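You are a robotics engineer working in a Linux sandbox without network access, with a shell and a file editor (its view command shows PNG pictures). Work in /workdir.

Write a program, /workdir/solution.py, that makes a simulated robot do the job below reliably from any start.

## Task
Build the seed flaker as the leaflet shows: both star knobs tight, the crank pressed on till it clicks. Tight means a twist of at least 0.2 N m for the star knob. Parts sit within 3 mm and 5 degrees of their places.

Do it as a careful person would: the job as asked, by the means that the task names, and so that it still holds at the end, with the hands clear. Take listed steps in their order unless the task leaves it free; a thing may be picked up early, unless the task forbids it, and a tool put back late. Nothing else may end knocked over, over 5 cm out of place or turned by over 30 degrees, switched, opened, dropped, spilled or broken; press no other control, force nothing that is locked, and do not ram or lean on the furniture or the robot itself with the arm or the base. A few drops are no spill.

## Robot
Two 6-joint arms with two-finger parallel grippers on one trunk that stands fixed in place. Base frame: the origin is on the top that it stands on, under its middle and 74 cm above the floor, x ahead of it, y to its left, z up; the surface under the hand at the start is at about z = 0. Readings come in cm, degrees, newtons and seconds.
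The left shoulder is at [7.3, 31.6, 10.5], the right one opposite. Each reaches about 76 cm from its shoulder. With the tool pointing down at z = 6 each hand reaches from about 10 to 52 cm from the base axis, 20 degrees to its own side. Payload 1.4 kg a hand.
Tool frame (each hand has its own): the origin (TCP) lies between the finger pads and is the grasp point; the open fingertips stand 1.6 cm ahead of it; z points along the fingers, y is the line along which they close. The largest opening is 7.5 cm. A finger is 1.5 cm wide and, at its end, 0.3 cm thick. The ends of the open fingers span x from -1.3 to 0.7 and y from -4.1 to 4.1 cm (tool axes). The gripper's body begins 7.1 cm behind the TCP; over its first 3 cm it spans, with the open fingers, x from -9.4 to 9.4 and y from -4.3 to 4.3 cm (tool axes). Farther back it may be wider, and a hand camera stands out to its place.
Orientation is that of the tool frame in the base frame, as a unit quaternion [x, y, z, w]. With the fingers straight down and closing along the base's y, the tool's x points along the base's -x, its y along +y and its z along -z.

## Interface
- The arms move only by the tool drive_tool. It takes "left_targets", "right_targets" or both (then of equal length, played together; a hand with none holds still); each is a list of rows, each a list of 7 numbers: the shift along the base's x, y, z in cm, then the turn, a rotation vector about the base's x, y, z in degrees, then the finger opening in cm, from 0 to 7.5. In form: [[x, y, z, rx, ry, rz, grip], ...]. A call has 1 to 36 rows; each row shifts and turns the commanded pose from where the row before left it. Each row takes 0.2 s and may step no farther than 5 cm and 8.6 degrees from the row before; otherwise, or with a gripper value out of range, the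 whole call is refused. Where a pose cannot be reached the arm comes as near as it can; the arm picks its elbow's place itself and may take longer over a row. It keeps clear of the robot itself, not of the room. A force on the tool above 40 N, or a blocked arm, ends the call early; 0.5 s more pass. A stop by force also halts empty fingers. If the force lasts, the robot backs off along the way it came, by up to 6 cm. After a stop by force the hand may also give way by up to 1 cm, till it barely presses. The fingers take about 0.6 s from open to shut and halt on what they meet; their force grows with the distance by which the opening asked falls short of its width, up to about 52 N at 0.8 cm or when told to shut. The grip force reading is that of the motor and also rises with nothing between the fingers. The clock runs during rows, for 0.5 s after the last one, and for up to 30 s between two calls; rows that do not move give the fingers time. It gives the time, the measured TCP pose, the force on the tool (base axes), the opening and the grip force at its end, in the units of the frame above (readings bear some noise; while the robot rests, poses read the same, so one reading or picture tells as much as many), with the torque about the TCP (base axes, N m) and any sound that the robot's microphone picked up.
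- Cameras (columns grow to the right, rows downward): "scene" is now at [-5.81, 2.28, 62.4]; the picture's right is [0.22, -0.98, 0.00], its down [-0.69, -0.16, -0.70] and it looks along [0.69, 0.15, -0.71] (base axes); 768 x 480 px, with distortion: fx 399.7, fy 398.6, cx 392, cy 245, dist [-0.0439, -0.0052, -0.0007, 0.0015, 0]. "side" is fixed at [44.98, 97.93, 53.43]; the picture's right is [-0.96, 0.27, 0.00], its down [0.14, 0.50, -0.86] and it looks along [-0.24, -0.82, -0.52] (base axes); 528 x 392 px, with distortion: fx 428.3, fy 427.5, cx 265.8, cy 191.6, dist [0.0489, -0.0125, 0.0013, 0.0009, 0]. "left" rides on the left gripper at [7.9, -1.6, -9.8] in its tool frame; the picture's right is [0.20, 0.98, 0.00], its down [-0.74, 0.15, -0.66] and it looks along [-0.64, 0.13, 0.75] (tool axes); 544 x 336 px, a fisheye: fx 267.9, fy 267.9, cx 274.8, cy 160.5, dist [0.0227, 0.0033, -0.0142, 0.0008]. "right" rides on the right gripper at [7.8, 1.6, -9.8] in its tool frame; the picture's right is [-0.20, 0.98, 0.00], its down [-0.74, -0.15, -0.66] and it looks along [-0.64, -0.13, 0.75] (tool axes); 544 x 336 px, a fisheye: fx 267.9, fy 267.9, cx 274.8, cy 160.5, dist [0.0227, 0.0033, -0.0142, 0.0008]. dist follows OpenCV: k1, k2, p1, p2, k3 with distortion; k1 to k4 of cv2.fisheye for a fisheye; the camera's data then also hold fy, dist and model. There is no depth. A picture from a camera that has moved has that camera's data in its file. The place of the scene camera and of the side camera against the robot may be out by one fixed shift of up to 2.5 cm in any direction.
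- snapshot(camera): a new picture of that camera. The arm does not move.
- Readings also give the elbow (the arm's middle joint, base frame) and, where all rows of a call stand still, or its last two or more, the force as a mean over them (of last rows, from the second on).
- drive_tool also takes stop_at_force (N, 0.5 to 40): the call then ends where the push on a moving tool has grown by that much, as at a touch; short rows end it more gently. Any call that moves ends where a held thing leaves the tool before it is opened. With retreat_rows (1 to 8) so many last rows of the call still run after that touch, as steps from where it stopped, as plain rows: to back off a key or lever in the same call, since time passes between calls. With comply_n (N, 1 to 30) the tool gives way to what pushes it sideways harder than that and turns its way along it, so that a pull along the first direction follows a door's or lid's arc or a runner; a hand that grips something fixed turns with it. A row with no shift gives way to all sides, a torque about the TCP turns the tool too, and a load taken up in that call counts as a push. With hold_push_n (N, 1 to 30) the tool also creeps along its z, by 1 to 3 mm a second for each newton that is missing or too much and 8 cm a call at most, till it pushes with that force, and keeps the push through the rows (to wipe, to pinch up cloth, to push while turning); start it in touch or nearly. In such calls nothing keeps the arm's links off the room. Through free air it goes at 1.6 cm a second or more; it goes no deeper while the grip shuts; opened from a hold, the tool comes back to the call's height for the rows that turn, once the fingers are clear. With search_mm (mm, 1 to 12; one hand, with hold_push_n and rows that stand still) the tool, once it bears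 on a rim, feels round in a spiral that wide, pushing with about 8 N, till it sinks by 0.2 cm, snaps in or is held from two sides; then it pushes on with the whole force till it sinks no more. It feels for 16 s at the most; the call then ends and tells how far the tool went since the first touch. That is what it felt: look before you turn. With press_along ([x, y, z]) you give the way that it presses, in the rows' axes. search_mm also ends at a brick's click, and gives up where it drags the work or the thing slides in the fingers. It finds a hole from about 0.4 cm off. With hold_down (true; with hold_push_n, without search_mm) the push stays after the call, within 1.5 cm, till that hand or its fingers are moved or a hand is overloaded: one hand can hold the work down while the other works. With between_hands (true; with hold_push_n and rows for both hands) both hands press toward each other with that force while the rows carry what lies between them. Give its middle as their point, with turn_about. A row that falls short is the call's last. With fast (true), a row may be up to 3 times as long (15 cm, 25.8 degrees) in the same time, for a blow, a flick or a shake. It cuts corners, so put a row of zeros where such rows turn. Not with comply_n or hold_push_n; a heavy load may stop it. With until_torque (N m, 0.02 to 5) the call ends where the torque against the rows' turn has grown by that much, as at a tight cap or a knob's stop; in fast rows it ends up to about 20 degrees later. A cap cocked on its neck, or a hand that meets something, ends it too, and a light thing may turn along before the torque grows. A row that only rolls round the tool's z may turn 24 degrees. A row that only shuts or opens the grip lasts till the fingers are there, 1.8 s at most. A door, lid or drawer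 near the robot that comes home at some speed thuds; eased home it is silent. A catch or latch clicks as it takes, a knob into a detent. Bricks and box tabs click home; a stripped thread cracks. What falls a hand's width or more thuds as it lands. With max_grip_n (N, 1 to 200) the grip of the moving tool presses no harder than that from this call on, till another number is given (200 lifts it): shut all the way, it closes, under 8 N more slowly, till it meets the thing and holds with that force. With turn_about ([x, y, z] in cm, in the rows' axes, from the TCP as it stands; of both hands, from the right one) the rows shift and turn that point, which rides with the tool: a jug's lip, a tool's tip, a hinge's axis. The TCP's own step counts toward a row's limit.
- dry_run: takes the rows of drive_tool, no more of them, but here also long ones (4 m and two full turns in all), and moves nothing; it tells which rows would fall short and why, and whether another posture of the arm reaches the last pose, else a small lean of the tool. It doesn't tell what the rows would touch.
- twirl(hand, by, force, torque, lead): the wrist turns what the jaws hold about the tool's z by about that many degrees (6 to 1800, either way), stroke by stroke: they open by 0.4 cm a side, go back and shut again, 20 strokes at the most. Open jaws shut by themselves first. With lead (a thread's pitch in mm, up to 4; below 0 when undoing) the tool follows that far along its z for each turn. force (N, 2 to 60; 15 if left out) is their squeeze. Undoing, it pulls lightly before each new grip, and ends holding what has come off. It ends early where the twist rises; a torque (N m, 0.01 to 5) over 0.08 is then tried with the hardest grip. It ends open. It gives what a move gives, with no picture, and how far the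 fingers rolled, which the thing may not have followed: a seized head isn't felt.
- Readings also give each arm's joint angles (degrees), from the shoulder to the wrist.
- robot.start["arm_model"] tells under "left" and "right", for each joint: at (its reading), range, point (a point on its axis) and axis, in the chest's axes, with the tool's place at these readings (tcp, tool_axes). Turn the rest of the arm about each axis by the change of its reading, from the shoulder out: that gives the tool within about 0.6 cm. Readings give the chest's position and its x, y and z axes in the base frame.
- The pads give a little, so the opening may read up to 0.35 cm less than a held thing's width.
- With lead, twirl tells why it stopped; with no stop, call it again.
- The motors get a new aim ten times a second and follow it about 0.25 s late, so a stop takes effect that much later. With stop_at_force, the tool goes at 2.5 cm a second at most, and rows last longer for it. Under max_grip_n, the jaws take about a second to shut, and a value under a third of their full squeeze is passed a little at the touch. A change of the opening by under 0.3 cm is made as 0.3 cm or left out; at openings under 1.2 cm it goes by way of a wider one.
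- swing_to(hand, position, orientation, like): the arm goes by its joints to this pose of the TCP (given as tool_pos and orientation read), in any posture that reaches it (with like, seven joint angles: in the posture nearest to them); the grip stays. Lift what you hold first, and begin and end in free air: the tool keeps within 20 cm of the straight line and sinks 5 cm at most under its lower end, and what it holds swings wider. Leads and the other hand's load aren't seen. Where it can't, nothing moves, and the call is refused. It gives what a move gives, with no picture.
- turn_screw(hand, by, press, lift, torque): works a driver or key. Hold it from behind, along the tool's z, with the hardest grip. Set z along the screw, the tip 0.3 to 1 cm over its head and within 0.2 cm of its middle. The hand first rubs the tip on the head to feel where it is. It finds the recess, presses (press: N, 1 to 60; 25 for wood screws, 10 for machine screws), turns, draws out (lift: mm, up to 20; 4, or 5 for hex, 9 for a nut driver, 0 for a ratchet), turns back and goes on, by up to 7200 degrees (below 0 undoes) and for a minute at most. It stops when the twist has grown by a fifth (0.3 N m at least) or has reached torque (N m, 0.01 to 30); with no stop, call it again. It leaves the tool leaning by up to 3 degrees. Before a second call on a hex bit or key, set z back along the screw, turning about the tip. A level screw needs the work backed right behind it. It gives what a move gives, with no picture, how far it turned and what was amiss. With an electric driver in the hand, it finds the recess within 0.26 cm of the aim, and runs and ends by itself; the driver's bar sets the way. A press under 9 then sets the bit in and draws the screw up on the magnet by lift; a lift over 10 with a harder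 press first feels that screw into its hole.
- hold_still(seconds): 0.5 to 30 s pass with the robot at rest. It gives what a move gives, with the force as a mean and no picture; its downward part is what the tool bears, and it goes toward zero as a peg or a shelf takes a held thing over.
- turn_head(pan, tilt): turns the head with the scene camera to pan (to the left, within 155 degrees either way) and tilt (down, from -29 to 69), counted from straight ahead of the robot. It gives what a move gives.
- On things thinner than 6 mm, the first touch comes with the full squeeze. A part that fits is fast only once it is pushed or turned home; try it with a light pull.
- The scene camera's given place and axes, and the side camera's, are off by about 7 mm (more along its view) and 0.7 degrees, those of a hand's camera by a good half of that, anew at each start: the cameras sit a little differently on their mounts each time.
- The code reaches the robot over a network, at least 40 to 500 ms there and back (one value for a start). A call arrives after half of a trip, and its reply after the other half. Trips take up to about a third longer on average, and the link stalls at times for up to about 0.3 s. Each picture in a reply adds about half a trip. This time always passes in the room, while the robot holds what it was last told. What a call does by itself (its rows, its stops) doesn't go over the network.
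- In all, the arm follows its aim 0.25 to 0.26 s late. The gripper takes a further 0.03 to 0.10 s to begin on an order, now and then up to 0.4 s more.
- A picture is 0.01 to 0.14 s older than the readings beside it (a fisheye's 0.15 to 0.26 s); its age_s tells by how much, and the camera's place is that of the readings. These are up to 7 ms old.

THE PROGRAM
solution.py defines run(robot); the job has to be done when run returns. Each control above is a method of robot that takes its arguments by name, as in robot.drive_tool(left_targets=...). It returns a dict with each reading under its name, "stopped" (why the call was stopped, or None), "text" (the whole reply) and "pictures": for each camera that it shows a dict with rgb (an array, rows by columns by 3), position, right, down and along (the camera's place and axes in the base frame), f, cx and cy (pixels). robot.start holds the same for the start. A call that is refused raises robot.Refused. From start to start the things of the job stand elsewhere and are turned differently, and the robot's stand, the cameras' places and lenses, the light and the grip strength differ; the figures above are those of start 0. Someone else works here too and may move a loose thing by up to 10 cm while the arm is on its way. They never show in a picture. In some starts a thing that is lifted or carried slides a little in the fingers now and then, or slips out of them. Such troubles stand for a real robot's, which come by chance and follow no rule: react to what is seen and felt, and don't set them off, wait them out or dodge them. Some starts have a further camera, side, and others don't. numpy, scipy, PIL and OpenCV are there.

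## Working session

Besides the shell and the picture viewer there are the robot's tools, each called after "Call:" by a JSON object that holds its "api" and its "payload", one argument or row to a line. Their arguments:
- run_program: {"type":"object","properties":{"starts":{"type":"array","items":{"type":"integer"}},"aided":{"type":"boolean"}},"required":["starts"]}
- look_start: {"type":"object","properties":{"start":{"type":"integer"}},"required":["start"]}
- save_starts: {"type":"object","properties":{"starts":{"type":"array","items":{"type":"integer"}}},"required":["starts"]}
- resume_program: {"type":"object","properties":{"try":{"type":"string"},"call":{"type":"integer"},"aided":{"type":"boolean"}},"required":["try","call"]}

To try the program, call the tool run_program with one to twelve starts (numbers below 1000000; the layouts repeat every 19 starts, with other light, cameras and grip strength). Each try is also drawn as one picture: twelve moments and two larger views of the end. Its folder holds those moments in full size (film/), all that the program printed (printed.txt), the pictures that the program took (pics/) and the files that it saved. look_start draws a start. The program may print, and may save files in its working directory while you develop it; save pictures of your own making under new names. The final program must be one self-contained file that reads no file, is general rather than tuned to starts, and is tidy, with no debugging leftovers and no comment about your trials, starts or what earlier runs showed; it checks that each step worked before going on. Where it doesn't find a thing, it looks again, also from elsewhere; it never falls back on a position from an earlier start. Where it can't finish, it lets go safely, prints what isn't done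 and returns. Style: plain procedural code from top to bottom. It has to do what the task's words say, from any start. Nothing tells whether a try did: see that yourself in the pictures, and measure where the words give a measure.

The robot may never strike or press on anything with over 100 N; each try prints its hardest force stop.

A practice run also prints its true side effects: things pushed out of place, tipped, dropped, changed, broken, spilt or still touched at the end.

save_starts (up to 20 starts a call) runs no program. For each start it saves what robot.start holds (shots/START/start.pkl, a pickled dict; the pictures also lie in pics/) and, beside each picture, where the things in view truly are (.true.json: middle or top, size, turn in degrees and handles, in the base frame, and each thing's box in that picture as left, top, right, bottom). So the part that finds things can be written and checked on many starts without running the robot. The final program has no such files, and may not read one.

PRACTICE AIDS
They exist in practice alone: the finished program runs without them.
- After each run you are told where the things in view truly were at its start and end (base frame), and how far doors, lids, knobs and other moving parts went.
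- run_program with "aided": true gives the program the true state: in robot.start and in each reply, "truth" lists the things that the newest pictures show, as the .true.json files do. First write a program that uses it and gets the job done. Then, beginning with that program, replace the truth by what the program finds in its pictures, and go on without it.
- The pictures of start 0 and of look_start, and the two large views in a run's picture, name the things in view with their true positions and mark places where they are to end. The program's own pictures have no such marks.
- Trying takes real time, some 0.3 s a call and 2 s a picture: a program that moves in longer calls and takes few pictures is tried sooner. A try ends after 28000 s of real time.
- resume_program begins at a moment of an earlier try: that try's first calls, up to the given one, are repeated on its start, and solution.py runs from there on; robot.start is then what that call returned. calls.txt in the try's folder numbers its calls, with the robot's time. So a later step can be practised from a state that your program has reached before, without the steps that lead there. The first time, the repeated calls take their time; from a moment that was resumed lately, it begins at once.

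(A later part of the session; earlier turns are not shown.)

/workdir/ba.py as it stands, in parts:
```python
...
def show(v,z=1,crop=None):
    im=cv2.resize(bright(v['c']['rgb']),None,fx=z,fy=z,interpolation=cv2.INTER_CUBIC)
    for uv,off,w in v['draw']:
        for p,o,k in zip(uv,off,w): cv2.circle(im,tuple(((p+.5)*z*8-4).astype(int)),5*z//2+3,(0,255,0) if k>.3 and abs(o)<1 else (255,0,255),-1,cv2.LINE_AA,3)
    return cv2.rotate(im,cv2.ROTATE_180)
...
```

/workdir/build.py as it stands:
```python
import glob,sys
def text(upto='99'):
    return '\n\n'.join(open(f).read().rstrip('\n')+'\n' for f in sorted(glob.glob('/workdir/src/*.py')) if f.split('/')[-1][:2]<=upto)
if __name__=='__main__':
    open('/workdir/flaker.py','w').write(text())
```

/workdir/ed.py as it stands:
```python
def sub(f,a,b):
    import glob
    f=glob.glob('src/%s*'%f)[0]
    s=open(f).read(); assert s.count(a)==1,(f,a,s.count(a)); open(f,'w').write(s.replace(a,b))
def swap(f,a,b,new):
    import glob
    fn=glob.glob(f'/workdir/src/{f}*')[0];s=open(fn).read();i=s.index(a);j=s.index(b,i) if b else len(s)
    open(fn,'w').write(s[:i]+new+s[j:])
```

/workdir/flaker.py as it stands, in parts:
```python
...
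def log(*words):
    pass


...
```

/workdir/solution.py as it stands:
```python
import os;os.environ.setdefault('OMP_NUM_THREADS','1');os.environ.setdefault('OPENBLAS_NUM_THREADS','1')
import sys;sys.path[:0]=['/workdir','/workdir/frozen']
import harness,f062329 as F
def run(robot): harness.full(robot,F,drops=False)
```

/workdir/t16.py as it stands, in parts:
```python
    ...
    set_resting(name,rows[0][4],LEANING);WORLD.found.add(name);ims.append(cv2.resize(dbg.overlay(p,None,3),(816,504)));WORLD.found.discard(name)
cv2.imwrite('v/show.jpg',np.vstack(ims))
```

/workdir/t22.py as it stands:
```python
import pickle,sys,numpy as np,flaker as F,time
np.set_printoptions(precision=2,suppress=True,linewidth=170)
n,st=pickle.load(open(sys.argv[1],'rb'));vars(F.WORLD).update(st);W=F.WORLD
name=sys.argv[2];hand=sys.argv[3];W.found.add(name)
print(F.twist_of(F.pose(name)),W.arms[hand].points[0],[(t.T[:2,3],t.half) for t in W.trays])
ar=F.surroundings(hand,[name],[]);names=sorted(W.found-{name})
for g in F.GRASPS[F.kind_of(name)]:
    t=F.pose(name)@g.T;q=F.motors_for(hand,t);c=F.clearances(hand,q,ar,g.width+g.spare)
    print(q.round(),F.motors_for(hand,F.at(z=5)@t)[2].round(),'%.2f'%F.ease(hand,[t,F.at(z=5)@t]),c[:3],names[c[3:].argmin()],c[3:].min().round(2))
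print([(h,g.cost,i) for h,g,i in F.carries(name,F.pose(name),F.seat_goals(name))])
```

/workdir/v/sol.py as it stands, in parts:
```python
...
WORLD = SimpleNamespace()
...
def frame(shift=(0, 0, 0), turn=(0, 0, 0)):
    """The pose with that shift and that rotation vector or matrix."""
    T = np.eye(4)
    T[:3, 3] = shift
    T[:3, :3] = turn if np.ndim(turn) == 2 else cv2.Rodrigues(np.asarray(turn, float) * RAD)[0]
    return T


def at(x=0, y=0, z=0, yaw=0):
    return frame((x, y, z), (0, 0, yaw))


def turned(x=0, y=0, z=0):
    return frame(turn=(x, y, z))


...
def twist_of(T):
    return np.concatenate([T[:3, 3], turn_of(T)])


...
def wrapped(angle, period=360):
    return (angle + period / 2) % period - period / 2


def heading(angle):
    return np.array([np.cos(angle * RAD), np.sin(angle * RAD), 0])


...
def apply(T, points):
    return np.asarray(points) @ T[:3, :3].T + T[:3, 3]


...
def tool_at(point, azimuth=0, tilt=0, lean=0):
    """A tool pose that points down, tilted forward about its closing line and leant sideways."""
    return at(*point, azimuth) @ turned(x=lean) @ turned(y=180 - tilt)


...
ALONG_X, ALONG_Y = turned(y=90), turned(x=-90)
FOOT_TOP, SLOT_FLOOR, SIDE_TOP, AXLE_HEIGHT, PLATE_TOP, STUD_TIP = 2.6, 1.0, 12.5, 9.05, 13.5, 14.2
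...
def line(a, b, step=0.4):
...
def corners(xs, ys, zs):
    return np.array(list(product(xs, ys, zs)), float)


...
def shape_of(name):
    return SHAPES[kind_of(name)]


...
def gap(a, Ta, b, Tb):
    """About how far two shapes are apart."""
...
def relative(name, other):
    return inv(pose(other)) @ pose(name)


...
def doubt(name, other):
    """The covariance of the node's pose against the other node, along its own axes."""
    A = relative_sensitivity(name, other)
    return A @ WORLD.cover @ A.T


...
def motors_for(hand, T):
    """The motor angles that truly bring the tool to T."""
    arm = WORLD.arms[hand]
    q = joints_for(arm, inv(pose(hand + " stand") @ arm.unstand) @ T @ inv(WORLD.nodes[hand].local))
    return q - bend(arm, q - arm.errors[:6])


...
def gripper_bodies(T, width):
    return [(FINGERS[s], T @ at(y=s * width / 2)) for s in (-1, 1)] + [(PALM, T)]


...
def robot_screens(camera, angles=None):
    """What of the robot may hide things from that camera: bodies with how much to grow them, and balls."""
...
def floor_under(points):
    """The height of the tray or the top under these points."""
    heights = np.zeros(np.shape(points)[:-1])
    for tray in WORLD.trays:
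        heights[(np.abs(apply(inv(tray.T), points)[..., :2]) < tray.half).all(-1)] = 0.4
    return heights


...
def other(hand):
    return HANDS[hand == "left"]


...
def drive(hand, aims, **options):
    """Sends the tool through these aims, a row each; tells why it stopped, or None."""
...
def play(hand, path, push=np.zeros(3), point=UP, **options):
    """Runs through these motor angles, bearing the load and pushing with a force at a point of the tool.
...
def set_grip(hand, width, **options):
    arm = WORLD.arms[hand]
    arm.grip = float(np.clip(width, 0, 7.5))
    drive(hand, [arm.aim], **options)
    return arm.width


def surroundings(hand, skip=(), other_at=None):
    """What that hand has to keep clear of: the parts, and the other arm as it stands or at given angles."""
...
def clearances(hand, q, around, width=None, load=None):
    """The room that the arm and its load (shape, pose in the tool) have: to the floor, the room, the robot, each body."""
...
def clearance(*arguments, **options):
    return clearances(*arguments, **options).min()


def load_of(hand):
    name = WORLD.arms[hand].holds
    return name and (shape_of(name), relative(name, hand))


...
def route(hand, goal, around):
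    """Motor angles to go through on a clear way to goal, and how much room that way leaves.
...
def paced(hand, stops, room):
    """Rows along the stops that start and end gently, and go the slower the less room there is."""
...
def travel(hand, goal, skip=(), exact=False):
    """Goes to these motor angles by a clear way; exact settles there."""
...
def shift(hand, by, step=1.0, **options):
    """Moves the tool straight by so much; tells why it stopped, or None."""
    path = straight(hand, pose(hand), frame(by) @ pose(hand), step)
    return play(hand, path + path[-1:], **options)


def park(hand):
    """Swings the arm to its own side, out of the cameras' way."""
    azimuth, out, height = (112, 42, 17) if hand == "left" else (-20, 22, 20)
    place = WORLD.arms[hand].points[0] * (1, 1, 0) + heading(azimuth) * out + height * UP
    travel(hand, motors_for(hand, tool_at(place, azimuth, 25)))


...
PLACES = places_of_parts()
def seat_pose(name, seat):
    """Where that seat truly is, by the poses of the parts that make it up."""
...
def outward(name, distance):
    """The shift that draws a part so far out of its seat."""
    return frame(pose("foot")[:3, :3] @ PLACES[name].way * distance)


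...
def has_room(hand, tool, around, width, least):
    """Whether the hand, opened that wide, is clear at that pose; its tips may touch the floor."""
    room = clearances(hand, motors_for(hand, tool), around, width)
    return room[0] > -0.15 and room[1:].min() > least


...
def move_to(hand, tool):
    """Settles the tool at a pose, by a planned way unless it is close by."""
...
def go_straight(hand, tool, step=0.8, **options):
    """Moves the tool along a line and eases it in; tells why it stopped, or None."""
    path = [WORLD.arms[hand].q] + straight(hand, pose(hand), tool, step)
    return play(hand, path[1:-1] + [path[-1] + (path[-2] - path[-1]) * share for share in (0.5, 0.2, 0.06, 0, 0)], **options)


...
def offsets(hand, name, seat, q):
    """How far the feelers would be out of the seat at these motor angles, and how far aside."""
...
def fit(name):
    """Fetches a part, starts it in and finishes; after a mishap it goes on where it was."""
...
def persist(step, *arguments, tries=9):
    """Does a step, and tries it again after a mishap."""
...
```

```bash
cd /workdir && cp -r src old/src_ctx11 && cat > ren.py <<'E'
import ast,glob,re
def local(fn,old,new):
    for f in glob.glob('src/*.py'):
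        s=open(f).read()
        for n in ast.parse(s).body:
            if isinstance(n,ast.FunctionDef) and n.name==fn:
                L=s.split('\n')
                assert not any(isinstance(m,ast.Name) and m.id==new for m in ast.walk(n)),(fn,new)
                pos=sorted({(m.lineno,m.col_offset) for m in ast.walk(n) if isinstance(m,ast.Name) and m.id==old or isinstance(m,ast.arg) and m.arg==old},reverse=True)
                for l,c in pos:
                    assert L[l-1][c:c+len(old)]==old;L[l-1]=L[l-1][:c]+new+L[l-1][c+len(old):]
                open(f,'w').write('\n'.join(L));return
    raise KeyError(fn)
E
python3 - <<'E'
from ren import local
from ed import sub
import glob,re
for a in [('frame','shift','origin'),('finished','keep','kept'),('behind','enter','entry'),('relative','other','base'),('relative_sensitivity','other','base'),('doubt','other','base'),('exchange','other','twin'),('learn','other','base'),('chain','shift','origin'),('bend','offsets','angles'),('sample','grid','places'),('edge_maps','reach','radius'),('projected','shift','slopes'),('edge_offsets','reach','radius'),('edge_offsets','offsets','misses'),('snapped','offsets','misses'),('colour_share','place','pixel'),('placings','other','before'),('placings','keep','kept'),('park','place','point'),('viewpoint','place','eye'),('is_held','shift','slide')]: local(*a)
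sub('10','The pose with that shift and','The pose with that origin and')
sub('40','within about reach pixels','within about radius pixels')
sub('30',"The covariance of the node's pose against the other node","The covariance of the node's pose against the base node")
sub('90','def fit(name)','def install(name)');sub('90','persist(fit, name)','persist(install, name)')
sub('10','''def wrapped(angle, period=360):
    return (angle + period / 2) % period - period / 2''','''def wrapped(angle):
    return (angle + 180) % 360 - 180''')
sub('10','''def tool_at(point, azimuth=0, tilt=0, lean=0):
    """A tool pose that points down, tilted forward about its closing line and leant sideways."""
    return at(*point, azimuth) @ turned(x=lean) @ turned(y=180 - tilt)''','''def tool_at(point, azimuth, tilt):
    """A tool pose that points down, tilted forward about its closing line."""
    return at(*point, azimuth) @ turned(y=180 - tilt)''')
sub('40','def robot_screens(camera, angles=None)','def robot_screens(camera)')
sub('40','q = (angles or {}).get(hand, WORLD.arms[hand].q)','q = WORLD.arms[hand].q')
sub('40','fit.pull * 0.5)\n    return fit\n','fit.pull * 0.5)\n')
sub('50','def travel(hand, goal, skip=(), exact=False)','def travel(hand, goal, exact=False)')
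sub('50','''    if WORLD.arms[other(hand)].holds is None and (clearance(hand, end, surroundings(hand, WORLD.found), load=load_of(hand))
                                                  < clearance(hand, end, surroundings(hand, WORLD.found, []), load=load_of(hand)) - 1):
        park(other(hand))
    path = paced(hand, *route(hand, end, surroundings(hand, skip)))''','''    together, alone = (clearance(hand, end, surroundings(hand, WORLD.found, other_at), load=load_of(hand))
                       for other_at in (None, []))
    if together < alone - 1 and WORLD.arms[other(hand)].holds is None:
        park(other(hand))
    path = paced(hand, *route(hand, end, surroundings(hand)))''')
sub('80','hold, shape = inv(relative(name, hand)), shape_of(name)','hold = inv(relative(name, hand))')
sub('80','''        out, across = offsets(hand, name, seat, arm.q)
        log("entered", name, "%.2f" % (spot.entry - out), across.mean(0) * 10, np.sqrt(np.diag(doubt(name, spot.holders[0]))) * 10)
        if stroke.any() and spot.entry - out > spot.bite:''','''        log("entered", name, "%.2f" % (spot.entry - offsets(hand, name, seat, arm.q)[0]), offsets(hand, name, seat, arm.q)[1].mean(0) * 10)
        if stroke.any() and spot.entry - offsets(hand, name, seat, arm.q)[0] > spot.bite:''')
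sub('80','''        out, across = offsets(hand, name, seat, arm.q)
        log("home", name, "%.2f" % out, across.mean(0) * 10)
        if out < 1.6''','''        log("home", name, "%.2f" % offsets(hand, name, seat, arm.q)[0], offsets(hand, name, seat, arm.q)[1].mean(0) * 10)
        if offsets(hand, name, seat, arm.q)[0] < 1.6''')
sub('90','except (Trouble, WORLD.robot.Refused) as','except (Trouble, ValueError, WORLD.robot.Refused) as')
E
sed -i 's/F\.fit\b/F.install/g' mk plan_test.py harness.py; ./final v/sol.py; python3 lint.py v/sol.py; for f in src/*.py; do awk -v f=${f:4:2} 'length>120 && $1!~/^log\(/{print f":"NR":"$0}' $f; done
```

```text
unused top ['run']
lines 2518 long [(770, 126), (983, 126), (1060, 141), (1112, 142), (1662, 127), (1666, 132), (1677, 133), (1678, 127), (1693, 143), (1743, 131), (1776, 128), (1813, 133), (1814, 130), (1822, 139), (1837, 140), (2014, 132), (2042, 126), (2169, 136), (2190, 126), (2202, 129), (2311, 126)]
30:148:    return SimpleNamespace(points=points, axes=axes.round(), tool=frame(tool[:3, 3], tool[:3, :3].round()), limits=limits)
40:126:            crest = (strength >= np.roll(strength, step, (0, 1))) & (strength >= np.roll(strength, np.negative(step), (0, 1)))
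40:339:    if fit is not None and fit.amount > (15 if remote or name in WORLD.seats else 6) and (fit.quality < 0.72 or not fit.good):
40:416:        if len(best) < min(4 + 4 * len(rests), 40) and all(norm(twist_of(inv(T) @ before) / (1, 1, 0.5, 25, 25, 25)) > 1 for before in best):
40:468:        if (len(tried) > min(4 + 2 * len(rests), 20) or any(norm(twist_of(inv(T) @ before) / (1, 1, 1, 15, 15, 15)) < 0.4 for before in tried)
40:506:    shown = (in_view(picture.lens, uv).all(1) & (norm(uv[:, 0] - uv[:, 5], axis=1) > 2.5) & ~behind(body, points, eye, 0)
50:83:        bodies += [(shape, T, 1.0) for shape, T in gripper_bodies(true_tool(other(hand), q), WORLD.arms[other(hand)].width)]
50:98:    """The room that the arm and its load (shape, pose in the tool) have: to the floor, the room, the robot, each body."""
50:233:    must(play(hand, list(lead_in) + [goal + back * moving * share for share in EASING[bool(len(lead_in)):]]), "on its way")
60:16:        camera = camera @ at(z=-WORLD.dice.uniform(*distances)) @ turned(x=pitch) @ turned(y=WORLD.dice.uniform(-18, 18))
60:27:        merit = np.prod(np.add(shares, 0.02)) ** (1 / len(shares)) * (0.25 + novelty) / np.sqrt(norm(middle - camera[:3, 3]))
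60:121:    WORLD.racks = [middle_of(name) for name in WORLD.found if kind_of(name) in ("side", "panel", "long", "short", "top")]
70:20:          "side": [grasp for y in (0, -3, 3) for grasp in pinches((0, y, 9.6), 90, 1.4, 2.2, (0, 10, 20, 30), 10, 2 * abs(y))],
70:24:          "panel": [grasp for x in (0, -1.2, 1.2) for grasp in pinches((x, 0, 4.7), 0, 0.4, 2.2, (10, 20, 30, 40), 20, 5 * abs(x))],
70:35:CLASPS = {"side": [((0, s * 3.5, 9.3), ALONG_Y, 2.59, 0.6) for s in (-1, 1)] + [((0, s * 3.6, 3), ALONG_X, 1.4, 2) for s in (-1, 1)],
70:36:          "block": [((0, 0, 0.45), ALONG_X, 1.38, 1.8), ((0, 0, 0.45), ALONG_Y, 0.98, 1.8), ((0, 0, 2.25), ALONG_X, 2.06, 1.6),
70:51:    grasps = [SimpleNamespace(T=at(*point) @ axis @ turned(z=angle) @ turned(x=flip) @ at(z=-1), width=width, spare=spare, cost=0, final=False)
70:52:              for (point, axis, width, spare), angle, flip in product(CLASPS.get(kind, []), range(0, 360, 10), (90, -90))]
70:101:        places[f"knob {i}"] = place(turns_of(at(s * SIDE_X, 0, PLATE_TOP), CLOCK), [side], middle, STUD_TIP - PLATE_TOP, bite=-0.3)
70:134:    """How comfortable the least comfortable of these tool poses is; below zero if it won't do or bends the elbow too little."""
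70:171:            clear[hand, id(grasp)] = start is None or has_room(hand, start @ grasp.T, arounds[hand], grasp.width + grasp.spare, 0.15)
70:172:        if clear[hand, id(grasp)] and all(has_room(hand, T @ grasp.T, arounds[hand], grasp.width + min(spare, grasp.spare), -0.06)
70:180:        gripper_bodies(held.T, held.width + (1 - spare) * min(held.spare, 1)), gripper_bodies(grasp.T, grasp.width + spare * grasp.spare)))
70:195:                and np.delete(clearances(taker, motors_for(taker, T @ grasp.T), surroundings(taker, [name], [q])), [-3, -2, -1]).min() > 2):
70:225:    goals = [[outward(name, out) @ seat_pose(name, seat) for out in (spot.short, spot.entry + (1.5 if spot.way[2] else 3))]
80:44:    return play(hand, path[1:-1] + [path[-1] + (path[-2] - path[-1]) * share for share in (0.5, 0.2, 0.06, 0, 0)], **options)
80:147:    for point in sorted(corners(np.arange(12, 44, 2.5), np.arange(-30, 50, 2.5), [0]), key=lambda point: norm(point[:2] - (22, 0))):
80:148:        spots = list(filter(is_free, (at(*point[:2], floor_under(point[None])[0], yaw) @ rest for yaw in range(0, 360, 45))))
80:168:    for twin in sorted(twins, key=lambda part: norm(middle_of(part) - middle_of("foot")) - 99 * (pose(part)[2, 2] > 0.9)):
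80:175:        grasps = list({id(grasp): grasp for _, grasp, _ in carries(name, pose(name), [[pose(name)]], grasps=grasps)}.values())
80:209:    stages = [motors_for(hand, outward(name, out) @ seat_pose(name, seat) @ hold) for out in (spot.short, spot.entry + 1.5)]
80:265:        settle(hand, q - stroke * spot.hover, moving=moving, back=BACK_OFF if spot.way[2] else -stroke - np.sign(stroke))
80:272:        errors = [np.abs(offsets(hand, name, seat, np.where(group, entry, q))[1]).max() for group in (1, PITCH, 1 - PITCH)]
80:285:        return move_to(hand, outward(name, PLACES[name].entry + 1.5) @ seat_pose(name, seat) @ inv(relative(name, hand)))
80:303:        nudge = heading(137.5 * (attempt - 2) + 50 * WORLD.mishaps)[:2] @ np.eye(3)[spot.way == 0] * 0.06 * np.sqrt(max(attempt - 1, 0))
80:325:    for hand, push, _ in carries(name, None, [[seat_pose(name, seat), outward(name, 2.5) @ pose(name)]], grasps=pushes(name)):
80:338:        set_node(name, "foot", inv(pose("foot")) @ outward(name, out) @ seat_pose(name, seat), (0.05, 0.05, 0.05, 0.3, 0.3, 0.5))
85:8:        if not floor_under(apply(site, corners(*(np.linspace(-h - margin, h + margin, 8) for h in (7.5, 6)), [0]))).any():
86:3:    path = [motors_for(hand, axis @ at(yaw=angle) @ hold) for angle in np.linspace(start, end, int(abs(end - start) / 7) + 2)]
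87:6:    must(play(hand, [reach(hand, T @ inv(held))] * 4, outward(name, -force)[:3, 3], held[:3, 3]), f"pressing on the {name}")
90:22:    """Draws the hands clear after a mishap, and finds out whether they still hold their parts; afresh sets these down."""
```

```bash
cd /workdir && python3 - <<'E'
import glob,ast,build
from ed import sub
before=ast.dump(ast.parse(build.text()))
def brk(jobs):
    for f,n,mark in sorted(jobs,reverse=True):
        fn=glob.glob('src/%s*'%f)[0];L=open(fn).read().split('\n');l=L[n-1];i=l.index(mark)
        st=[]
        for k,c in enumerate(l[:i]):
            if c in'([{': st.append(k)
            if c in')]}' and st: st.pop()
        ind=st[-1]+1 if st else len(l)-len(l.lstrip())
        L[n-1]=l[:i].rstrip()+'\n'+' '*ind+l[i:];open(fn,'w').write('\n'.join(L))
brk([('30',148,'limits=limits'),('40',468,'or any(norm'),('40',506,'& ~behind'),('50',83,'for shape, T in'),('50',233,'"on its way"'),('60',121,'if kind_of'),
('70',20,'for grasp in pinches'),('70',24,'for grasp in pinches'),('70',35,'+ [((0, s * 3.6'),('70',51,'width=width'),('70',52,'in product'),('70',101,'STUD_TIP - PLATE_TOP'),
('70',225,'for out in'),('80',147,'key=lambda'),('80',168,'key=lambda'),('80',175,'in carries'),('80',209,'for out in'),('80',265,'back=BACK'),('80',272,'for group in'),('80',325,'grasps=pushes'),('80',338,'(0.05, 0.05'),('86',3,'for angle in'),('87',6,'f"pressing')])
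assert before==ast.dump(ast.parse(build.text()))
sub('40','''crest = (strength >= np.roll(strength, step, (0, 1))) & (strength >= np.roll(strength, np.negative(step), (0, 1)))''','''crest = strength >= np.maximum(np.roll(strength, step, (0, 1)), np.roll(strength, -step, (0, 1)))''')
sub('40','step = (round(s * 1.3), round(c * 1.3))','step = np.array([round(s * 1.3), round(c * 1.3)])')
sub('40','''    if fit is not None and fit.amount > (15 if remote or name in WORLD.seats else 6) and (fit.quality < 0.72 or not fit.good):''','''    enough = 15 if remote or name in WORLD.seats else 6
    if fit is not None and fit.amount > enough and (fit.quality < 0.72 or not fit.good):''')
sub('40','''        if len(best) < min(4 + 4 * len(rests), 40) and all(norm(twist_of(inv(T) @ before) / (1, 1, 0.5, 25, 25, 25)) > 1 for before in best):''','''        if (len(best) < min(4 + 4 * len(rests), 40)
                and all(norm(twist_of(inv(T) @ before) / (1, 1, 0.5, 25, 25, 25)) > 1 for before in best)):''')
sub('40','''
            or any(norm(twist_of(inv(T) @ before) / (1, 1, 1, 15''','''
                or any(norm(twist_of(inv(T) @ before) / (1, 1, 1, 15''')
sub('50','''"""The room that the arm and its load (shape, pose in the tool) have: to the floor, the room, the robot, each body."""''','''"""How far the arm and its load (shape, pose in the tool) are from the floor, the room, the robot and each body."""''')
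sub('60','''        camera = camera @ at(z=-WORLD.dice.uniform(*distances)) @ turned(x=pitch) @ turned(y=WORLD.dice.uniform(-18, 18))''','''        distance, pan = WORLD.dice.uniform(*distances), WORLD.dice.uniform(-18, 18)
        camera = camera @ at(z=-distance) @ turned(x=pitch) @ turned(y=pan)''')
sub('60','''        merit = np.prod(np.add(shares, 0.02)) ** (1 / len(shares)) * (0.25 + novelty) / np.sqrt(norm(middle - camera[:3, 3]))''','''        merit = np.prod(np.add(shares, 0.02)) ** (1 / len(shares))
        merit *= (0.25 + novelty) / np.sqrt(norm(middle - camera[:3, 3]))''')
sub('70','''ALONG_Y, 0.98, 1.8), ((0, 0, 2.25), ALONG_X, 2.06, 1.6),
                    ((0, 0, 2.25), ALONG_Y, 1.57, 1.6), ((0, 0, 1.5), at(), 3, 1.6)],''','''ALONG_Y, 0.98, 1.8), ((0, 0, 1.5), at(), 3, 1.6),
                    ((0, 0, 2.25), ALONG_X, 2.06, 1.6), ((0, 0, 2.25), ALONG_Y, 1.57, 1.6)],''')
sub('70','''"""How comfortable the least comfortable of these tool poses is; below zero if it won't do or bends the elbow too little."""''','''"""How comfortable the worst of these tool poses is; below zero if it won't do or bends the elbow too little."""''')
sub('70','''            clear[hand, id(grasp)] = start is None or has_room(hand, start @ grasp.T, arounds[hand], grasp.width + grasp.spare, 0.15)
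        if clear[hand, id(grasp)] and all(has_room(hand, T @ grasp.T, arounds[hand], grasp.width + min(spare, grasp.spare), -0.06)
                                          for T in goals[i]):''','''            width = grasp.width + grasp.spare
            clear[hand, id(grasp)] = start is None or has_room(hand, start @ grasp.T, arounds[hand], width, 0.15)
        width = grasp.width + min(spare, grasp.spare)
        if clear[hand, id(grasp)] and all(has_room(hand, T @ grasp.T, arounds[hand], width, -0.06) for T in goals[i]):''')
sub('70','''    return min(gap(*a, *b) for spare in (0, 1) for a, b in product(
        gripper_bodies(held.T, held.width + (1 - spare) * min(held.spare, 1)), gripper_bodies(grasp.T, grasp.width + spare * grasp.spare)))''','''    widths = (held.width + min(held.spare, 1), grasp.width), (held.width, grasp.width + grasp.spare)
    return min(gap(*a, *b) for giving, taking in widths
               for a, b in product(gripper_bodies(held.T, giving), gripper_bodies(grasp.T, taking)))''')
sub('70','''        if (comfort > 0 and clearance(giver, q, around, held.width, (shape_of(name), inv(held.T))) > 3
                and np.delete(clearances(taker, motors_for(taker, T @ grasp.T), surroundings(taker, [name], [q])), [-3, -2, -1]).min() > 2):
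            return T''','''        if comfort > 0 and clearance(giver, q, around, held.width, (shape_of(name), inv(held.T))) > 3:
            if clearances(taker, motors_for(taker, T @ grasp.T), surroundings(taker, [name], [q]))[:-3].min() > 2:
                return T''')
sub('80','''    return play(hand, path[1:-1] + [path[-1] + (path[-2] - path[-1]) * share for share in (0.5, 0.2, 0.06, 0, 0)], **options)''','''    return play(hand, path[1:-1] + [path[-1] + (path[-2] - path[-1]) * share for share in (0.5, 0.2, 0.06, 0, 0)])''')
sub('80','def go_straight(hand, tool, step=0.8, **options)','def go_straight(hand, tool, step=0.8)')
sub('80','''        spots = list(filter(is_free, (at(*point[:2], floor_under(point[None])[0], yaw) @ rest for yaw in range(0, 360, 45))))''','''        height = floor_under(point[None])[0]
        spots = list(filter(is_free, (at(*point[:2], height, yaw) @ rest for yaw in range(0, 360, 45))))''')
sub('80','''        return move_to(hand, outward(name, PLACES[name].entry + 1.5) @ seat_pose(name, seat) @ inv(relative(name, hand)))''','''        above = outward(name, PLACES[name].entry + 1.5) @ seat_pose(name, seat)
        return move_to(hand, above @ inv(relative(name, hand)))''')
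sub('80','''        nudge = heading(137.5 * (attempt - 2) + 50 * WORLD.mishaps)[:2] @ np.eye(3)[spot.way == 0] * 0.06 * np.sqrt(max(attempt - 1, 0))
''','''        spiral = heading(137.5 * (attempt - 2) + 50 * WORLD.mishaps) * 0.06 * np.sqrt(max(attempt - 1, 0))
''')
sub('80','frame(nudge) @ seat','frame(spiral[:2] @ np.eye(3)[spot.way == 0]) @ seat')
sub('80','"""Brings the held part to its place and starts it in."""','"""Brings the held part to its place and starts it in; where it meets the rim, tries a little aside."""')
sub('85','''        if not floor_under(apply(site, corners(*(np.linspace(-h - margin, h + margin, 8) for h in (7.5, 6)), [0]))).any():''','''        footprint = corners(*(np.linspace(-h - margin, h + margin, 8) for h in (7.5, 6)), [0])
        if not floor_under(apply(site, footprint)).any():''')
sub('90','''"""Draws the hands clear after a mishap, and finds out whether they still hold their parts; afresh sets these down."""''','''"""Draws the hands clear, and finds out whether they still hold their parts; afresh sets these down."""''')
E
grep -n "go_straight(" src/*.py | grep "=" | grep -v "def \|at(z=" ; grep -n "shift(hand\|shift(giver" src/*.py | grep "[a-z]=" | grep -v "def "; ./final v/sol.py; python3 lint.py v/sol.py; awk 'length>120' v/sol.py; sed -n 262,309p src/20_shapes.py; cat plan_test.py | head -30
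```

```text
unused top ['run']
lines 2550 long []
PARTS = ("foot", "knob 1", "knob 2", "hopper", "side 1", "side 2", "top", "drawer", "lid", "block 1", "block 2",
         "block 3", "block 4", "long roller", "short roller", "crank", "panel 1", "panel 2")


def kind_of(name):
    return name.split()[0]


def shape_of(name):
    return SHAPES[kind_of(name)]


def outline(shape, eye):
    """The sharp edges and the outlines of the round faces, as seen from eye."""
    rows = [shape["edges"]]
    for T, z0, r0, z1, r1 in shape["cones"]:
        x, y, z = (eye - T[:3, 3]) @ T[:3, :3]
        cosine = (r0 + (z - z0) * (r1 - r0) / (z1 - z0)) / (np.hypot(x, y) + 1e-9)
        for s in (-1, 1) if abs(cosine) < 1 else ():
            out = heading(bearing((x, y)) + s * np.arccos(cosine) / RAD)
            rows.append(line(*apply(T, [out * r0 + z0 * UP, out * r1 + z1 * UP]), 0.35))
    return np.vstack(rows)


def distance_to(shape, points):
    """How far the points lie outside the shape at least; below zero inside it."""
    heights = shape["planes"][:, :3] @ points.T + shape["planes"][:, 3:]
    return np.maximum.reduceat(heights, shape["starts"]).min(0)


def gap(a, Ta, b, Tb):
    """About how far two shapes are apart."""
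    apart = norm(apply(Ta, a["middle"]) - apply(Tb, b["middle"])) - a["radius"] - b["radius"]
    if apart > FAR:
        return apart
    T = inv(Ta) @ Tb
    return min(distance_to(a, apply(T, b["points"])).min(), distance_to(b, apply(inv(T), a["points"])).min())


def behind(shape, points, eye, grow):
    """Which points the shape, grown by so much, hides from eye."""
    planes, starts = shape["planes"], shape["starts"]
    here = planes[:, :3] @ points.T + (planes[:, 3:] - grow)
    there = (planes[:, :3] @ eye + planes[:, 3] - grow)[:, None]
    cross = here / np.where(np.abs(here - there) < 1e-9, 1e-9, here - there)
    entry = np.maximum.reduceat(np.where(here > 0, np.where(there > 0, 2, cross), 0), starts)
    leave = np.minimum.reduceat(np.where((here <= 0) & (there > 0), cross, 1), starts)
    return (entry < leave).any(0)
import dbg,flaker as F,numpy as np,time,sys
from flaker import *
def setup(s):
    begin(dbg.Fake(s));T=dbg.truth(s);cnt={}
    WORLD.seats={'foot':at()}
    for t in T:
        n=t['name'];k={'flaker foot':'foot','flaker side':'side','guard panel':'panel','bearing block':'block','flaker top':'top','seed hopper':'hopper','hopper lid':'lid','flake drawer':'drawer','star knob':'knob'}.get(n,n)
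        x,y,_=t['centre'];z=t['foot_top_z'][0];yaw=t['yaw']
        if 'roller' in k: P=at(x,y+(1.4 if 'long' in k else 0),2,-90)
        elif k=='drawer': P=at(x,y,.4,yaw)@at(y=-3.7)
        else: P=at(x,y,z,yaw)
        if k in('side','panel','block','knob'): cnt[k]=cnt.get(k,0)+1;k+=' %d'%cnt[k]
        set_node(k,None,P);WORLD.found.add(k)
    set_node('knob 2',None,at(y=-6.5)@pose('knob 1'));set_node('crank',None,at(0,13.5)@pose('drawer')@at(z=1.08)@at(-.4,0));WORLD.found|={'knob 2','crank'}
ORDER=["side 1","side 2","short roller","long roller","block 1","block 2","block 3","block 4","panel 1","panel 2","top","knob 1","knob 2","crank","drawer","hopper","lid"]
if __name__=='__main__':
  for s in eval(sys.argv[1]):
    setup(s);WORLD.trays=find_trays(developed('scene',WORLD.robot.start['pictures']['scene']));f0=twist_of(pose('foot'))[[0,1,5]].round()
    if len(WORLD.trays)<2: print(s,'trays',len(WORLD.trays));continue
    site=site_pose();sl=next(slides(site),None);set_node('foot',None,site);out=[]
    for n in ORDER:
        if n not in WORLD.found: out.append(n+' missing');WORLD.seats[n]=PLACES[n].seats[0];set_node(n,'foot',WORLD.seats[n]);continue
        G=seat_goals(n);o=next(carries(n,pose(n),G),None);rel=''
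        if o is None:
            rel='*';o=next((o for y in range(0,360,45) for o in carries(n,at(15,5,pose(n)[2,3]-.4,y),G)),None);rel+='' if any(carries(n,pose(n),[[pose(n)]])) or any(carries(n,(P:=pose(n)),[[P]])) else '!'
        i=0
        if o:
            h,g,i=o;qs=[motors_for(h,T@g.T) for T in G[i]]
            out.append('%s%s:%s%.0f'%(n[:2],rel,h[0],min(joint_margin(h,q) for q in qs)))
        else: out.append(n+' NO')
```

```bash
cd /workdir && grep -n "options)" src/*.py | cut -c1-140; grep -n "max_grip\|until_torque\|stop_at" src/*.py | cut -c1-120
```

```text
src/50_motion.py:35:def drive(hand, aims, **options):
src/50_motion.py:40:        reply = note(WORLD.robot.drive_tool(**{hand + "_targets": rows[first:first + 36]}, **options))
src/50_motion.py:55:def play(hand, path, push=np.zeros(3), point=UP, **options):
src/50_motion.py:67:    return drive(hand, aims, **options)
src/50_motion.py:70:def set_grip(hand, width, **options):
src/50_motion.py:73:    drive(hand, [arm.aim], **options)
src/50_motion.py:119:def clearance(*arguments, **options):
src/50_motion.py:120:    return clearances(*arguments, **options).min()
src/50_motion.py:255:def shift(hand, by, step=1.0, **options):
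src/50_motion.py:258:    return play(hand, path + path[-1:], **options)
src/70_places.py:226:    for least, (hand, grasp, _) in product((0.8, 0.3), options):
src/86_knob.py:1:def swivel(hand, axis, hold, start, end, **options):
src/86_knob.py:7:    return play(hand, path + path[-1:], **options)
src/86_knob.py:29:        cocked = swivel(hand, axis, hold, 0, -STROKE, until_torque=0.35)
src/86_knob.py:64:        snug = snug or swivel(hand, axis @ at(z=height - 0.05), hold, 0, -STROKE, until_torque=0.25)
```

```bash
cd /workdir && python3 - <<'E'
from ed import sub
sub('50','def set_grip(hand, width, **options)','def set_grip(hand, width)')
sub('50','drive(hand, [arm.aim], **options)','drive(hand, [arm.aim])')
sub('50','def shift(hand, by, step=1.0, **options)','def shift(hand, by, step=1.0)')
sub('50','return play(hand, path + path[-1:], **options)','return play(hand, path + path[-1:])')
E
python3 build.py; timeout 300 python3 plan_test.py 'range(3)' | cut -c1-220; python3 t22.py runs/042_start36/ck_t307.pkl "panel 2" left | tail -1; ./final; python3 lint.py solution.py; cp solution.py frozen/final_a.py; rm -rf runs/041*/st
```

```text
0 [41. 20. 85.] [ 30.  16. -79.] 5 si:l22|si:l20|sh:l24|lo:l29|bl:l9|bl:l15|bl:l8|bl:l13|pa:l13|pa:l15|to:l14|kn*:l8|kn*:l10|cr:l15|dr:r27|pushllllrr|ho*:l18|li:l25
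1 [ 40.  27. -74.] [ 33.  23. -62.] 1 si:l22|si:l20|sh:l17|lo:l37|bl:l9|bl:l15|bl:l8|bl:l13|pa:l13|pa:l15|to:l14|kn:l8|kn*:l10|cr:l15|dr*:l37|pushllllrr|ho:l30|li:l15
2 [40. 17. 80.] [ 30.  16. -77.] 5 si:l22|si:l20|sh:l24|lo:l29|bl:l9|bl:l15|bl:l8|bl:l7|pa:l13|pa:l15|to:l14|kn*:l8|kn*:l10|cr:l15|dr:r25|pushllllrr|ho*:l18|li:l25
[]
unused top ['run']
lines 2550 long []
```

Call:
{"api": "run_program", "payload": {
  "starts": [39,40,41,42,43,44]
}}

```text
start 39: the program ran to its end; ended at 1853 s after 752 calls; force stops 0; side effects: none; picture: runs/043_start39/film.png
truly, at the start (base frame, cm): flaker foot middle [39.5, 26.9, 1.3], turned -74.0 degrees; flaker side middle [43.0, 51.3, 7.0], turned -86.0 degrees; guard panel middle [39.9, 60.9, 3.4], turned -86.0 degrees; bearing block middle [31.6, 49.1, 1.9], turned -86.0 degrees; bearing block middle [25.7, 48.6, 1.9], turned -86.0 degrees; flaker side middle [43.5, 44.9, 7.0], turned 94.0 degrees; guard panel middle [45.3, 61.3, 3.4], turned -86.0 degrees; bearing block middle [32.0, 43.3, 1.9], turned -86.0 degrees; bearing block middle [26.1, 42.9, 1.9], turned -86.0 degrees; long roller middle [26.5, 0.6, 2.0], turned 0.0 degrees; short roller middle [33.2, 2.0, 2.0], turned 0.0 degrees; flaker top middle [28.4, 59.4, 1.9], turned -86.0 degrees; seed hopper middle [44.3, -16.4, 3.9], turned -109.0 degrees; hopper lid middle [34.8, -17.0, 2.1], turned -90.0 degrees; flake drawer middle [44.4, -6.0, 2.2], turned -90.0 degrees; star knob middle [26.0, -12.5, 1.2], turned -90.0 degrees
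truly, at the end (base frame, cm): flaker foot middle [34.7, 23.5, 1.3], turned -64.0 degrees; flaker side middle [33.0, 27.1, 7.6], turned -64.0 degrees; guard panel middle [38.3, 25.3, 9.4], turned 117.0 degrees; bearing block middle [31.5, 26.3, 11.0], turned -64.0 degrees; bearing block middle [35.1, 19.2, 11.0], turned -64.0 degrees; flaker side middle [36.5, 20.0, 7.6], turned 116.0 degrees; guard panel middle [31.2, 21.8, 9.4], turned 117.0 degrees; bearing block middle [34.4, 27.8, 10.9], turned -64.0 degrees; bearing block middle [38.0, 20.7, 10.9], turned -64.0 degrees; long roller middle [33.9, 21.5, 9.0], turned -153.0 degrees; short roller middle [36.2, 24.2, 9.0], turned 27.0 degrees; flaker top middle [34.7, 23.4, 13.0], turned -63.0 degrees; seed hopper middle [34.7, 23.4, 16.2], turned -92.0 degrees; hopper lid middle [34.7, 23.5, 20.7], turned -35.0 degrees; flake drawer middle [33.7, 23.1, 4.4], turned -63.0 degrees; star knob middle [33.0, 27.1, 14.3], turned -41.0 degrees

start 40: the program ran to its end; ended at 2005 s after 791 calls; force stops 0; side effects: none; picture: runs/043_start40/film.png
truly, at the start (base frame, cm): flaker foot middle [40.0, 16.9, 1.3], turned 80.0 degrees; flaker side middle [43.3, 45.8, 7.0], turned -89.0 degrees; guard panel middle [40.6, 55.5, 3.4], turned -89.0 degrees; bearing block middle [31.9, 44.1, 1.9], turned -89.0 degrees; bearing block middle [25.9, 43.9, 1.9], turned -89.0 degrees; flaker side middle [43.3, 39.3, 7.0], turned 91.0 degrees; guard panel middle [46.1, 55.6, 3.4], turned -89.0 degrees; bearing block middle [32.0, 38.3, 1.9], turned -89.0 degrees; bearing block middle [26.0, 38.1, 1.9], turned -89.0 degrees; long roller middle [26.5, -4.4, 2.0], turned 0.0 degrees; short roller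 middle [33.2, -3.0, 2.0], turned 0.0 degrees; flaker top middle [29.1, 54.5, 1.9], turned -89.0 degrees; seed hopper middle [45.1, -24.7, 3.9], turned 32.0 degrees; hopper lid middle [34.8, -22.0, 2.1], turned -90.0 degrees; flake drawer middle [44.4, -11.0, 2.2], turned -90.0 degrees; star knob middle [26.0, -17.5, 1.2], turned -90.0 degrees
truly, at the end (base frame, cm): flaker foot middle [29.9, 17.9, 1.3], turned -77.0 degrees; flaker side middle [29.0, 21.8, 7.6], turned -77.0 degrees; guard panel middle [33.6, 18.8, 9.4], turned 103.0 degrees; bearing block middle [27.4, 21.4, 10.9], turned -77.0 degrees; bearing block middle [29.2, 13.6, 10.9], turned -77.0 degrees; flaker side middle [30.8, 14.0, 7.6], turned 103.0 degrees; guard panel middle [26.0, 17.1, 9.4], turned 103.0 degrees; bearing block middle [30.5, 22.2, 10.9], turned -77.0 degrees; bearing block middle [32.3, 14.4, 10.9], turned -77.0 degrees; long roller middle [28.6, 16.1, 9.0], turned -167.0 degrees; short roller middle [31.4, 18.3, 9.0], turned 13.0 degrees; flaker top middle [29.9, 17.8, 13.0], turned -77.0 degrees; seed hopper middle [29.9, 17.9, 16.2], turned 131.0 degrees; hopper lid middle [30.0, 17.9, 20.7], turned -78.0 degrees; flake drawer middle [28.8, 17.7, 4.4], turned -77.0 degrees; star knob middle [29.0, 21.8, 14.3], turned 5.0 degrees

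start 41: the program ran to its end; ended at 1866 s after 763 calls; force stops 0; side effects: none; picture: runs/043_start41/film.png
truly, at the start (base frame, cm): flaker foot middle [41.4, 25.8, 1.3], turned -145.0 degrees; flaker side middle [43.9, 50.4, 7.0], turned -89.0 degrees; guard panel middle [41.1, 60.1, 3.4], turned -89.0 degrees; bearing block middle [32.4, 48.6, 1.9], turned -89.0 degrees; bearing block middle [26.4, 48.5, 1.9], turned -89.0 degrees; flaker side middle [44.1, 43.9, 7.0], turned 91.0 degrees; guard panel middle [46.6, 60.2, 3.4], turned -89.0 degrees; bearing block middle [32.6, 42.8, 1.9], turned -89.0 degrees; bearing block middle [26.6, 42.7, 1.9], turned -89.0 degrees; long roller middle [26.5, -0.1, 2.0], turned 0.0 degrees; short roller middle [33.2, 1.3, 2.0], turned 0.0 degrees; flaker top middle [29.7, 59.0, 1.9], turned -89.0 degrees; seed hopper middle [46.0, -18.1, 3.9], turned -90.0 degrees; hopper lid middle [34.8, -17.7, 2.1], turned -90.0 degrees; flake drawer middle [44.4, -6.6, 2.2], turned -90.0 degrees; star knob middle [26.0, -13.2, 1.2], turned -90.0 degrees
truly, at the end (base frame, cm): flaker foot middle [32.6, 23.0, 1.3], turned -67.0 degrees; flaker side middle [31.0, 26.6, 7.6], turned -67.0 degrees; guard panel middle [36.2, 24.5, 9.4], turned 114.0 degrees; bearing block middle [29.5, 25.9, 10.9], turned -67.0 degrees; bearing block middle [32.7, 18.6, 10.9], turned -67.0 degrees; flaker side middle [34.2, 19.3, 7.6], turned 113.0 degrees; guard panel middle [29.1, 21.5, 9.4], turned 113.0 degrees; bearing block middle [32.5, 27.3, 10.9], turned -67.0 degrees; bearing block middle [35.7, 20.0, 10.9], turned -67.0 degrees; long roller middle [31.7, 21.0, 9.0], turned -156.0 degrees; short roller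 middle [34.1, 23.6, 9.0], turned -156.0 degrees; flaker top middle [32.7, 22.9, 13.0], turned -67.0 degrees; seed hopper middle [32.8, 22.9, 16.2], turned 54.0 degrees; hopper lid middle [32.8, 22.9, 20.7], turned -36.0 degrees; flake drawer middle [31.5, 22.6, 4.4], turned -67.0 degrees; star knob middle [31.0, 26.6, 14.3], turned -44.0 degrees

start 42: the simulator could not run this start; take another

start 43: the program ran to its end; ended at 1896 s after 788 calls; force stops 0; side effects: none; picture: runs/043_start43/film.png
truly, at the start (base frame, cm): flaker foot middle [40.6, 15.4, 1.3], turned -165.0 degrees; flaker side middle [43.4, 45.9, 7.0], turned -88.0 degrees; guard panel middle [40.5, 55.5, 3.4], turned -88.0 degrees; bearing block middle [31.9, 44.0, 1.9], turned -88.0 degrees; bearing block middle [25.9, 43.7, 1.9], turned -88.0 degrees; flaker side middle [43.6, 39.4, 7.0], turned 92.0 degrees; guard panel middle [46.0, 55.7, 3.4], turned -88.0 degrees; bearing block middle [32.1, 38.2, 1.9], turned -88.0 degrees; bearing block middle [26.1, 38.0, 1.9], turned -88.0 degrees; long roller middle [26.5, -4.4, 2.0], turned 0.0 degrees; short roller middle [33.2, -3.0, 2.0], turned 0.0 degrees; flaker top middle [29.1, 54.4, 1.9], turned -88.0 degrees; seed hopper middle [48.3, -21.1, 3.9], turned 158.0 degrees; hopper lid middle [34.8, -22.0, 2.1], turned -90.0 degrees; flake drawer middle [44.4, -11.0, 2.2], turned -90.0 degrees; star knob middle [26.0, -17.5, 1.2], turned -90.0 degrees
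truly, at the end (base frame, cm): flaker foot middle [30.0, 18.0, 1.3], turned -74.0 degrees; flaker side middle [28.9, 21.8, 7.6], turned -74.0 degrees; guard panel middle [33.8, 19.2, 9.4], turned 107.0 degrees; bearing block middle [27.3, 21.4, 10.9], turned -74.0 degrees; bearing block middle [29.6, 13.7, 10.9], turned -74.0 degrees; flaker side middle [31.2, 14.2, 7.6], turned 106.0 degrees; guard panel middle [26.3, 17.0, 9.4], turned 107.0 degrees; bearing block middle [30.5, 22.4, 10.9], turned -74.0 degrees; bearing block middle [32.8, 14.7, 10.9], turned -74.0 degrees; long roller middle [28.9, 16.2, 9.0], turned -163.0 degrees; short roller middle [31.6, 18.6, 9.0], turned 17.0 degrees; flaker top middle [30.1, 18.1, 13.0], turned -73.0 degrees; seed hopper middle [30.2, 18.1, 16.2], turned -158.0 degrees; hopper lid middle [30.3, 18.1, 20.7], turned -75.0 degrees; flake drawer middle [28.9, 17.8, 4.4], turned -74.0 degrees; star knob middle [28.9, 21.8, 14.3], turned 36.0 degrees

start 44: the program ran to its end; ended at 2701 s after 1060 calls; force stops 0; side effects: none; picture: runs/043_start44/film.png
truly, at the start (base frame, cm): flaker foot middle [33.0, 27.6, 1.3], turned -175.0 degrees; flaker side middle [39.2, 49.2, 7.0], turned -90.0 degrees; guard panel middle [36.8, 58.6, 3.4], turned -90.0 degrees; bearing block middle [27.7, 47.5, 1.9], turned -90.0 degrees; bearing block middle [21.8, 47.5, 1.9], turned -90.0 degrees; flaker side middle [39.3, 41.9, 7.0], turned 90.0 degrees; guard panel middle [42.3, 58.6, 3.4], turned -90.0 degrees; bearing block middle [27.7, 41.7, 1.9], turned -90.0 degrees; bearing block middle [21.7, 41.7, 1.9], turned -90.0 degrees; long roller middle [21.5, 0.6, 2.0], turned 0.0 degrees; short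 roller middle [28.2, 2.0, 2.0], turned 0.0 degrees; flaker top middle [25.3, 58.0, 1.9], turned -90.0 degrees; seed hopper middle [42.1, -15.9, 3.9], turned -19.0 degrees; hopper lid middle [29.8, -17.0, 2.1], turned -90.0 degrees; flake drawer middle [39.4, -6.0, 2.2], turned -90.0 degrees; star knob middle [21.0, -12.5, 1.2], turned -90.0 degrees
truly, at the end (base frame, cm): flaker foot middle [31.6, 23.5, 1.3], turned -59.0 degrees; flaker side middle [29.5, 26.9, 7.6], turned -59.0 degrees; guard panel middle [34.9, 25.5, 9.4], turned 121.0 degrees; bearing block middle [28.1, 26.0, 10.9], turned -59.0 degrees; bearing block middle [32.2, 19.2, 10.9], turned -59.0 degrees; flaker side middle [33.6, 20.1, 7.6], turned 121.0 degrees; guard panel middle [28.2, 21.5, 9.4], turned 121.0 degrees; bearing block middle [30.9, 27.8, 10.9], turned -59.0 degrees; bearing block middle [35.0, 20.9, 10.9], turned -60.0 degrees; long roller middle [30.9, 21.4, 9.0], turned -149.0 degrees; short roller middle [33.0, 24.4, 9.0], turned 31.0 degrees; flaker top middle [31.6, 23.5, 13.0], turned 121.0 degrees; seed hopper middle [31.7, 23.5, 16.2], turned -24.0 degrees; hopper lid middle [31.7, 23.5, 20.7], turned -31.0 degrees; flake drawer middle [30.6, 22.9, 4.4], turned -59.0 degrees; star knob middle [29.5, 26.9, 14.3], turned -40.0 degrees
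```

```bash
cd /workdir; ls runs/043_start39 runs/043_start39/film; cat runs/043_start*/printed.txt | head; sed -n '1,3p;480,484p' runs/043_start39/calls.txt | cut -c1-300; grep -il "snap\b\|click" runs/043*/calls.txt; grep -i "heard\|thud" runs/043*/calls.txt | cut -c1-200 | head
```

```text
runs/043_start39:
calls.txt
film
film.png
pics
printed.txt
solution.py

runs/043_start39/film:
00_0s.png
01_46s.png
02_109s.png
03_188s.png
04_294s.png
05_416s.png
06_647s.png
07_890s.png
08_1104s.png
09_1292s.png
10_1593s.png
11_1853s.png
1 4.4 s drive_tool
2 8.6 s drive_tool
3 9.8 s turn_head
480 1245.9 s drive_tool
481 1246.8 s drive_tool
482 1251.1 s drive_tool
483 1252.1 s drive_tool
484 1256.7 s drive_tool
```

```bash
cd /workdir && cat > ends.py <<'E'
import sys,glob,cv2,numpy as np
ims=[]
for d in sorted(glob.glob('runs/%s_*'%sys.argv[1])):
    f=sorted(glob.glob(d+'/film/*.png'))
    if not f: continue
    im=cv2.imread(f[-1]);h,w=im.shape[:2]
    hsv=cv2.cvtColor(im,cv2.COLOR_BGR2HSV);m=((hsv[...,0]>40)&(hsv[...,0]<80)&(hsv[...,1]>70)&(hsv[...,2]>40)).astype(np.float32)
    y,x=np.unravel_index(cv2.blur(m,(61,31)).argmax(),m.shape);x=np.clip(x-70,0,w-160);y=np.clip(y-125,0,h-170)
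    c=cv2.resize(im[y:y+170,x:x+160],None,fx=2.5,fy=2.5,interpolation=cv2.INTER_CUBIC);cv2.putText(c,d[-7:],(5,20),0,.7,(255,0,0),2);ims.append(c)
while len(ims)%3: ims.append(ims[0]*0)
cv2.imwrite('v/show.jpg',np.vstack([np.hstack(ims[i:i+3]) for i in range(0,len(ims),3)]))
E
python3 ends.py 043; ls runs/043_start44/pics | head -3; ls runs/043_start44/pics | wc -l
```

```text
000_left.json
000_left.png
000_right.json
512
```

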